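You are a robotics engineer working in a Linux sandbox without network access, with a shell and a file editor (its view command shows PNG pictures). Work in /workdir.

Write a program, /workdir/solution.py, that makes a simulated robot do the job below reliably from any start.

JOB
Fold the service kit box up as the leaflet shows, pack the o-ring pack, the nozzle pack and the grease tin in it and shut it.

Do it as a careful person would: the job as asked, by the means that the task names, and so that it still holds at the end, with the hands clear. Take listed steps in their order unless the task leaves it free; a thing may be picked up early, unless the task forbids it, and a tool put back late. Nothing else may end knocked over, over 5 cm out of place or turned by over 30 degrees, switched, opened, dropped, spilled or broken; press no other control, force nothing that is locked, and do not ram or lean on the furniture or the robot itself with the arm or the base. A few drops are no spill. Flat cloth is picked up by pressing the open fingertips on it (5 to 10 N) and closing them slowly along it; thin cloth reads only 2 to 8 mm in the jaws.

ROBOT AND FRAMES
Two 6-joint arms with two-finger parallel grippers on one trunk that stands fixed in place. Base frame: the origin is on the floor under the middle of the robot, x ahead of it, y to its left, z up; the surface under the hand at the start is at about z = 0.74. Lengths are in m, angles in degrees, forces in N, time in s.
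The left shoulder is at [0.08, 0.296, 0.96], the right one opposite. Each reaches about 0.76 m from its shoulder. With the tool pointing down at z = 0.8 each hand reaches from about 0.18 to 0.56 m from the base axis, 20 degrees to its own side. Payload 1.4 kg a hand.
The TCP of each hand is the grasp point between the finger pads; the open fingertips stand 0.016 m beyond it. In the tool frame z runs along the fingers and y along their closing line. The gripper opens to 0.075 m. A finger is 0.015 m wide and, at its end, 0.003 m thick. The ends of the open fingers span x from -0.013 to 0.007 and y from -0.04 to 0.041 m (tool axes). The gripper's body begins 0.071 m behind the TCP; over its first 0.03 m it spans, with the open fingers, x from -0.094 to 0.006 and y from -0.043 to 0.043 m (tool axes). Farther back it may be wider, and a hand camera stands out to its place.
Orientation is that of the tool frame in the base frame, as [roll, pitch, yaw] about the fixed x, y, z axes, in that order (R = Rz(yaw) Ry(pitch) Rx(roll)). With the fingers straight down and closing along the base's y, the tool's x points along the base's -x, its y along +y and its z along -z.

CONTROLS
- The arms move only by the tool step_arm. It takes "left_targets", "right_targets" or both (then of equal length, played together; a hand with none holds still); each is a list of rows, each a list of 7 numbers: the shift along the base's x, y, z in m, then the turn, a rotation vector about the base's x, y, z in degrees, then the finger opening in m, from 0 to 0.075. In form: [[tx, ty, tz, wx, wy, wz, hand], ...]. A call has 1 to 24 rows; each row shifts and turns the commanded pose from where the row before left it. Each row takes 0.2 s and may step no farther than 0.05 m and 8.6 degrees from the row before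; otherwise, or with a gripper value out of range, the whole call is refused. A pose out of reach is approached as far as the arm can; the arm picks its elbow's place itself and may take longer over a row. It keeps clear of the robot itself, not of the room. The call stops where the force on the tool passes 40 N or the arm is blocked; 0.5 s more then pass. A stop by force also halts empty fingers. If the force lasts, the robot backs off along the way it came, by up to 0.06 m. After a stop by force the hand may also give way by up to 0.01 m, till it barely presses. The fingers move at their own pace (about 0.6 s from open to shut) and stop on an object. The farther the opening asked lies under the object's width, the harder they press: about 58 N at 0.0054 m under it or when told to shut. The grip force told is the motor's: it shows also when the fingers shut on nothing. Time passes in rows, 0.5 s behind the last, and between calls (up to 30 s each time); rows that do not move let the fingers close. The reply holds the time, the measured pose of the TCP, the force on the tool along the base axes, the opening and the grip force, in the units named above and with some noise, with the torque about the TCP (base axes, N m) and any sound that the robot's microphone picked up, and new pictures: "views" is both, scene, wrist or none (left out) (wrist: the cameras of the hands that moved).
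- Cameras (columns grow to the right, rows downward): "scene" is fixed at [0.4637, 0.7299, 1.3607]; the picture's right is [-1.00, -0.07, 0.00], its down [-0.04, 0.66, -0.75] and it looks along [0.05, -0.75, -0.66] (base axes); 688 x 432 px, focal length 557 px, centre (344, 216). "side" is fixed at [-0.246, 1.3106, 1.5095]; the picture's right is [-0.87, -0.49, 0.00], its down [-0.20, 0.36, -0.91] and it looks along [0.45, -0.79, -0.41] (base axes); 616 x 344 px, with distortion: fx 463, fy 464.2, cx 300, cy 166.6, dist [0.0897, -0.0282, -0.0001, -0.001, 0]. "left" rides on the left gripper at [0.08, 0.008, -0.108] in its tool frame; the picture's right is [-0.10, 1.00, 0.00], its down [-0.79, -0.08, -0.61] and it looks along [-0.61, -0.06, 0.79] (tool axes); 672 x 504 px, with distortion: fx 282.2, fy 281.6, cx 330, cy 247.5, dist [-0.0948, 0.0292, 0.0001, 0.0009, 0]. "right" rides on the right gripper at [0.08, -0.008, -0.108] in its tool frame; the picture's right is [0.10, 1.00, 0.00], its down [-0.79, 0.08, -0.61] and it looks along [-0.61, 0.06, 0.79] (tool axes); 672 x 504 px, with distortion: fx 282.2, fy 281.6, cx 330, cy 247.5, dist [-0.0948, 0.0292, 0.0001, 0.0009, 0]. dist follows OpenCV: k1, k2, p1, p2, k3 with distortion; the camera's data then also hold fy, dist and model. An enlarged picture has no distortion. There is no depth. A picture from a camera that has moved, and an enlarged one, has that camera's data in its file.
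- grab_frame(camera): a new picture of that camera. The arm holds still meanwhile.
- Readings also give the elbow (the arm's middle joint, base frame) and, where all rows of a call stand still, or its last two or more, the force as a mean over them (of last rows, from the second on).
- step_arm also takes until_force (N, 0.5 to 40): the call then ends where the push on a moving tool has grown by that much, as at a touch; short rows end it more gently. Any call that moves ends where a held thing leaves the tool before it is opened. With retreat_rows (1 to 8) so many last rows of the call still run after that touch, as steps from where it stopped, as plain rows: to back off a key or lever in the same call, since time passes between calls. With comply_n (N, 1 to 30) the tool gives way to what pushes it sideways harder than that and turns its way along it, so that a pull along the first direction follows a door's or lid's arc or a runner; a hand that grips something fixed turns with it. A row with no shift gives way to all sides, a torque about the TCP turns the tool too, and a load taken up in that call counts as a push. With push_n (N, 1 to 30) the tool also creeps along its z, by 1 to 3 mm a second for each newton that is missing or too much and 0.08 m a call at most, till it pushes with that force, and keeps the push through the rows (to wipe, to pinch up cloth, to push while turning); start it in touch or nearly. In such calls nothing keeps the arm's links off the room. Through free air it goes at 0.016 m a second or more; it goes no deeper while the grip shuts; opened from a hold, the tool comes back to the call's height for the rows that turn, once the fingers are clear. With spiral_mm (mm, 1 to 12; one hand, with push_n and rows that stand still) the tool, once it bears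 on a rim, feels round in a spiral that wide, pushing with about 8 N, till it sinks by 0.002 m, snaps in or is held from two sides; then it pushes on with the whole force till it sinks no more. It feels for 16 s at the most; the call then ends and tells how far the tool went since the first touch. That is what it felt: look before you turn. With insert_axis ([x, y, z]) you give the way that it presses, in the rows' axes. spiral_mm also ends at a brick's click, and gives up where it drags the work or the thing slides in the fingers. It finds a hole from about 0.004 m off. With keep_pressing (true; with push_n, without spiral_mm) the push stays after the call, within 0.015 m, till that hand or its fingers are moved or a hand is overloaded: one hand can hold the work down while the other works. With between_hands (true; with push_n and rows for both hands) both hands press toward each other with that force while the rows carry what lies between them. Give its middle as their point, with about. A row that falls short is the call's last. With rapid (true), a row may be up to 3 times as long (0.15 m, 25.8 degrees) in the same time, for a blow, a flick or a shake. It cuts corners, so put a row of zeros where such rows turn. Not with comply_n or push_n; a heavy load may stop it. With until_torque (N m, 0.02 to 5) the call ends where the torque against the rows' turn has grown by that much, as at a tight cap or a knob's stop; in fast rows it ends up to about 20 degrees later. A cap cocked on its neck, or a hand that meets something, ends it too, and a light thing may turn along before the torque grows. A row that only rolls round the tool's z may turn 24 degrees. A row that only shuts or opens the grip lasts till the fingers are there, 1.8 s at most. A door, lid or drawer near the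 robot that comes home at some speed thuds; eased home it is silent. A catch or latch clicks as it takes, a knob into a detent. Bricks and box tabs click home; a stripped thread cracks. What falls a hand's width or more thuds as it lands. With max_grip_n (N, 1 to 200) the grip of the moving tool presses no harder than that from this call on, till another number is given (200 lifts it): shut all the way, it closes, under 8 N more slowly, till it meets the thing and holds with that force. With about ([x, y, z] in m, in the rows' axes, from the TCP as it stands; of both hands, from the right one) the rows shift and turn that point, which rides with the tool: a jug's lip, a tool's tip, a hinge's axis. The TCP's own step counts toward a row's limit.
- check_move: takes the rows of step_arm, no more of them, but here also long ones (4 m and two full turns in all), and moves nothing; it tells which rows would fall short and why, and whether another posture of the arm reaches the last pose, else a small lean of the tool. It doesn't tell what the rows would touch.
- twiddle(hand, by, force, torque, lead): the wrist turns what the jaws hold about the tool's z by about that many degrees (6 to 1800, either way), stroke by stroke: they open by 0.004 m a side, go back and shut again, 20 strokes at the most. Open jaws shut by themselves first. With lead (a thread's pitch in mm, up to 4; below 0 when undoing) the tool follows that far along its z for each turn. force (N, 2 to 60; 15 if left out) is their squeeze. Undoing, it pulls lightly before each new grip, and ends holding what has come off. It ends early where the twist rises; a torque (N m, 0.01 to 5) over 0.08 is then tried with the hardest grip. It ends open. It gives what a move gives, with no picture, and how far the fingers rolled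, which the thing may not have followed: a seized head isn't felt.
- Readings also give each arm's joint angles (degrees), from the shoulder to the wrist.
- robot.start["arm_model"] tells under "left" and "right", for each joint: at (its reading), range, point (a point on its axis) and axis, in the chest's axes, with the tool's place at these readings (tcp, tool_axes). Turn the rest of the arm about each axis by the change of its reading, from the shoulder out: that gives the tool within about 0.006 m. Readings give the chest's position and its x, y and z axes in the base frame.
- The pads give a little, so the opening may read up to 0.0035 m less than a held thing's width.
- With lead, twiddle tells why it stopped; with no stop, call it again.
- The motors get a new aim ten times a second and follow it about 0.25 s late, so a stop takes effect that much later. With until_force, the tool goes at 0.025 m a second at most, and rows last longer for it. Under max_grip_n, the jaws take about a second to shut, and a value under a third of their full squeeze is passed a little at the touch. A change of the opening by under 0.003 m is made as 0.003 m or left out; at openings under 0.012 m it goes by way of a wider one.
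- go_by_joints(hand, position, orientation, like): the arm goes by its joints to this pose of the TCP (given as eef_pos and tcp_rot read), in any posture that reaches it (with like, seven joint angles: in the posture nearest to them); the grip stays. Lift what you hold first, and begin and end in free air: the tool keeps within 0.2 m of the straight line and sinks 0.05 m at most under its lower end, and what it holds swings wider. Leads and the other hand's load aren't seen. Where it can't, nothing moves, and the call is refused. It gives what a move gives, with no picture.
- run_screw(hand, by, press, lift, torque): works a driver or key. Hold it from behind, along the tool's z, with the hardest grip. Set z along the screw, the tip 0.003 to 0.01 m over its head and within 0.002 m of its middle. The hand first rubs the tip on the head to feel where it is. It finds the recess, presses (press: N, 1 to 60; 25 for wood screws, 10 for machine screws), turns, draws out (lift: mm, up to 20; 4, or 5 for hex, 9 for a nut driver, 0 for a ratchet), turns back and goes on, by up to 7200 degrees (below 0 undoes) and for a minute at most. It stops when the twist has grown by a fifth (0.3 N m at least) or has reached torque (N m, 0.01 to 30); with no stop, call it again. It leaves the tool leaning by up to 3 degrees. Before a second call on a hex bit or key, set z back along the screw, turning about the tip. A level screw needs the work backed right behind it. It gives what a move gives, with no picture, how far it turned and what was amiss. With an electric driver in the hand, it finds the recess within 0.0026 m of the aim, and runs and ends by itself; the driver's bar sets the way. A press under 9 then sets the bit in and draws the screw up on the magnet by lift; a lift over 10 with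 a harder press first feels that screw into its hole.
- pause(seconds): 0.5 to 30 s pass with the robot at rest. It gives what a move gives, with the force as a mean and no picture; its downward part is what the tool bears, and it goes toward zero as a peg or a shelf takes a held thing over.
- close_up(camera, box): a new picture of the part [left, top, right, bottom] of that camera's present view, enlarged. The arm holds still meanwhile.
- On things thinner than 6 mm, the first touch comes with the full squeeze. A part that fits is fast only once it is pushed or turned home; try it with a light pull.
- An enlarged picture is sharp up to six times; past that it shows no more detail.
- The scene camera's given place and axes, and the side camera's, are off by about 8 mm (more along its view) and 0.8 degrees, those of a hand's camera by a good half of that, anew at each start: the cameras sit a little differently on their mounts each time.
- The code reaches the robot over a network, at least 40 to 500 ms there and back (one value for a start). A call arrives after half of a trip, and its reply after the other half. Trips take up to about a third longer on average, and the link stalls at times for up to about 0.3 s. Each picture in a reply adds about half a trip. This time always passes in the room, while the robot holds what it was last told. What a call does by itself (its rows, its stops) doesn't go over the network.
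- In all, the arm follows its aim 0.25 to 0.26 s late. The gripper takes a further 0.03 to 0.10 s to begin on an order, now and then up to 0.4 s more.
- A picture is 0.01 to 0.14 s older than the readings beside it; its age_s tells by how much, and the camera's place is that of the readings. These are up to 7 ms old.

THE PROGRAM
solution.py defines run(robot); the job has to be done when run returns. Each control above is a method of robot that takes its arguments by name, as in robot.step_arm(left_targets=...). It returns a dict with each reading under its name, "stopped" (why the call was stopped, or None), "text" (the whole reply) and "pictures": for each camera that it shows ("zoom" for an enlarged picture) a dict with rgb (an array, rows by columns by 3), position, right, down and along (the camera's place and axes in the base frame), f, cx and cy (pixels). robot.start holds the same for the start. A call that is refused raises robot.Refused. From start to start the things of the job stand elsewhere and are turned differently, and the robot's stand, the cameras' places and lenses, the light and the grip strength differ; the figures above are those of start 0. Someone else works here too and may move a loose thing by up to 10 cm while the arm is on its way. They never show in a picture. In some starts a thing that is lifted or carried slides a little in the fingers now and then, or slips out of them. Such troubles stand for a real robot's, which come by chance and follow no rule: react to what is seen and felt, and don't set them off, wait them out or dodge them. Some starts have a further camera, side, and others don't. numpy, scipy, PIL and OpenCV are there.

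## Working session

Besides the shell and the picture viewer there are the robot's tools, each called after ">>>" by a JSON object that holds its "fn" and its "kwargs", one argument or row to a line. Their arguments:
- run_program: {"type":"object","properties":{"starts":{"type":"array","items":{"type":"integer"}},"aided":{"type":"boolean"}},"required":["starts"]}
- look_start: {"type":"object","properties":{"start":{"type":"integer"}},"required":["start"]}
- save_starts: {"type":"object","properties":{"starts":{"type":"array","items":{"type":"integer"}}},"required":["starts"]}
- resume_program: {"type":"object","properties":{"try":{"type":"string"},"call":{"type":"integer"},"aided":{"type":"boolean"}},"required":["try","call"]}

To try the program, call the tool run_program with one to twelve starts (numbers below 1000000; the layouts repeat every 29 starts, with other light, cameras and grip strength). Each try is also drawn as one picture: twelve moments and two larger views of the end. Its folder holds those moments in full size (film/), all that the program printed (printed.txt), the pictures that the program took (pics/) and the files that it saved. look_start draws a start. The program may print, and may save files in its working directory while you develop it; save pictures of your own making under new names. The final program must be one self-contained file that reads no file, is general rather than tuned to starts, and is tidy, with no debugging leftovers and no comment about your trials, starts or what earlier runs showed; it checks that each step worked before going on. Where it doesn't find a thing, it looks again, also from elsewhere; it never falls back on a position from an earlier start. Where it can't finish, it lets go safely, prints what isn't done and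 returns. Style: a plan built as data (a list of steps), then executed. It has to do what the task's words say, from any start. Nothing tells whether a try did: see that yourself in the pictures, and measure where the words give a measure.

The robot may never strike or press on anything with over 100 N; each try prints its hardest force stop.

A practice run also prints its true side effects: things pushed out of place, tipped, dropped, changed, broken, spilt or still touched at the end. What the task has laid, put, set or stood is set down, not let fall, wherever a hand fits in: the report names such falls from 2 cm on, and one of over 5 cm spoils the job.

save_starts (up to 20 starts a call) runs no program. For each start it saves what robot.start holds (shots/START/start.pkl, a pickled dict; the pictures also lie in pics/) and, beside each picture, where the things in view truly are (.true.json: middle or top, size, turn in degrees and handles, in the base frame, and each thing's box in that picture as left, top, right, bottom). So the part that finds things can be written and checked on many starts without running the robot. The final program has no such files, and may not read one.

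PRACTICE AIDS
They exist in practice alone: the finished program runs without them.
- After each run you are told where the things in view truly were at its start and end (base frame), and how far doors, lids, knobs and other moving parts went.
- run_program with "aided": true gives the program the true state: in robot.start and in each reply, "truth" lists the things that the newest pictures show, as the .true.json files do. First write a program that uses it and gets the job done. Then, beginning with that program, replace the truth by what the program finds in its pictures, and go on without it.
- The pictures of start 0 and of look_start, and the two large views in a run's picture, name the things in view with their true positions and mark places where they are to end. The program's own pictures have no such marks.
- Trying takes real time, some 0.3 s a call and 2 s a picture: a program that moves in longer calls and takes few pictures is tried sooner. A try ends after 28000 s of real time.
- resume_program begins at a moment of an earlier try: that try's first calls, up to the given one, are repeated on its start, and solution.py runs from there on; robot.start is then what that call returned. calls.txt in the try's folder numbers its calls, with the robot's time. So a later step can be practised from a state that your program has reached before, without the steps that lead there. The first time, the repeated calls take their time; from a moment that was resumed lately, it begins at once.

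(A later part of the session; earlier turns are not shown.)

View /workdir/tmp/ends128b.png

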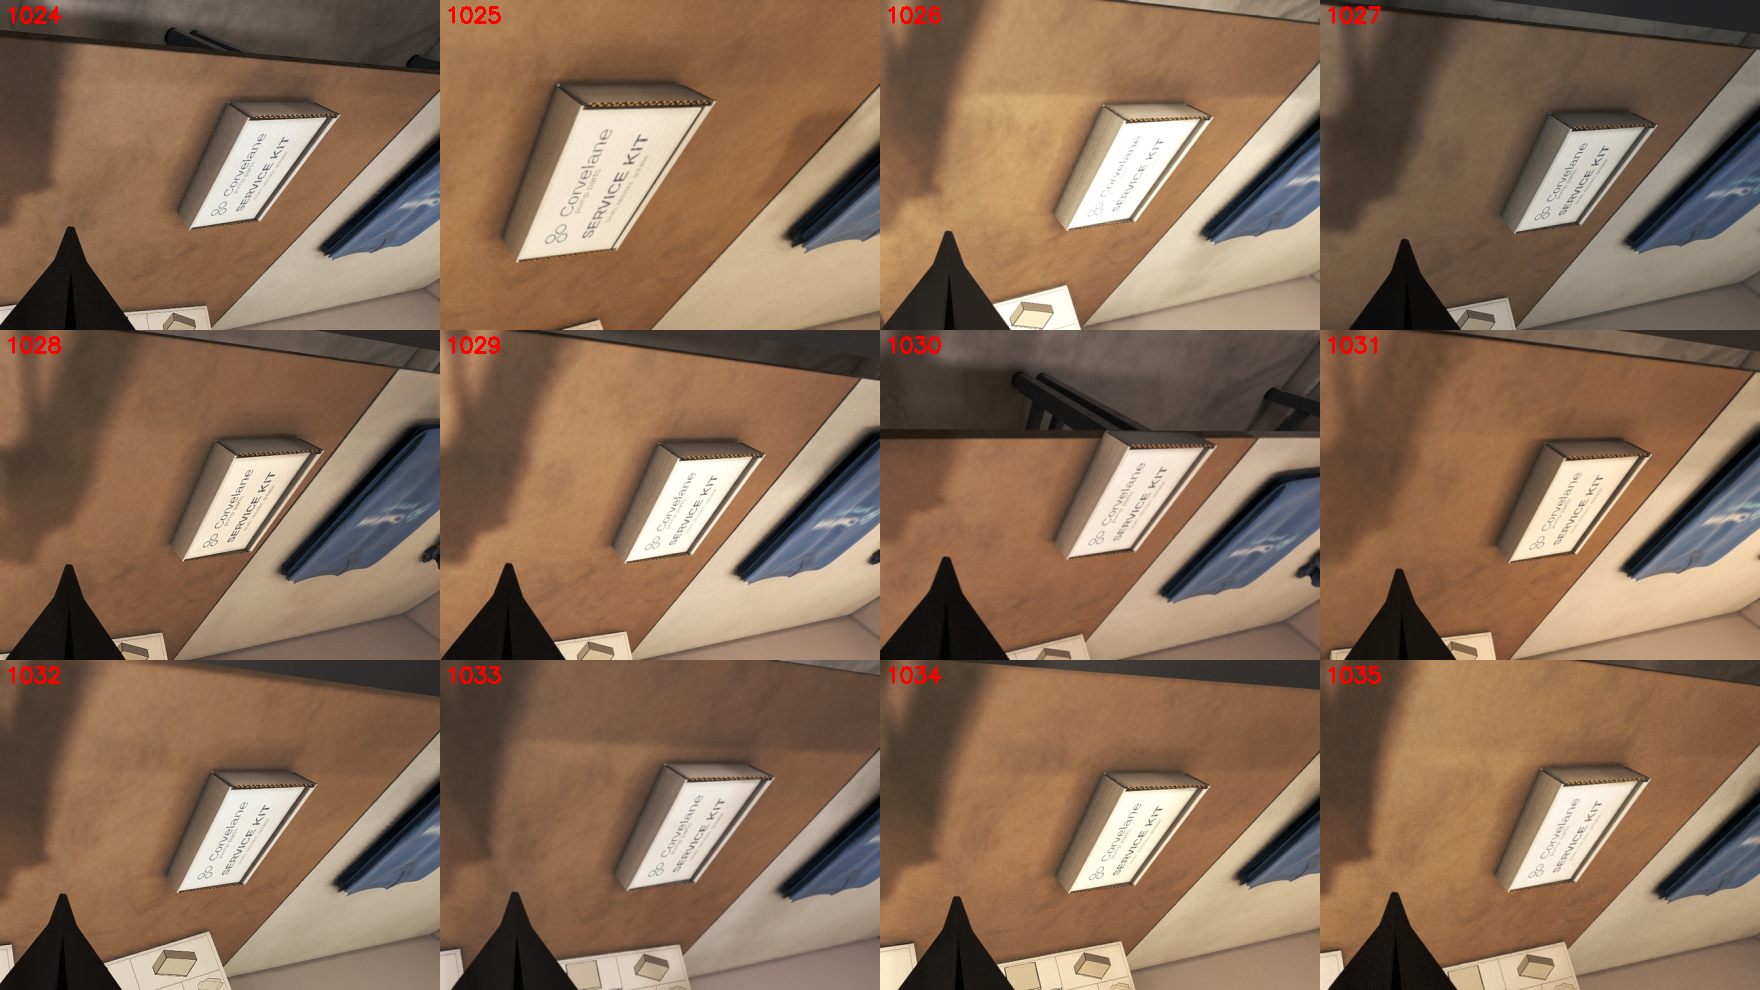

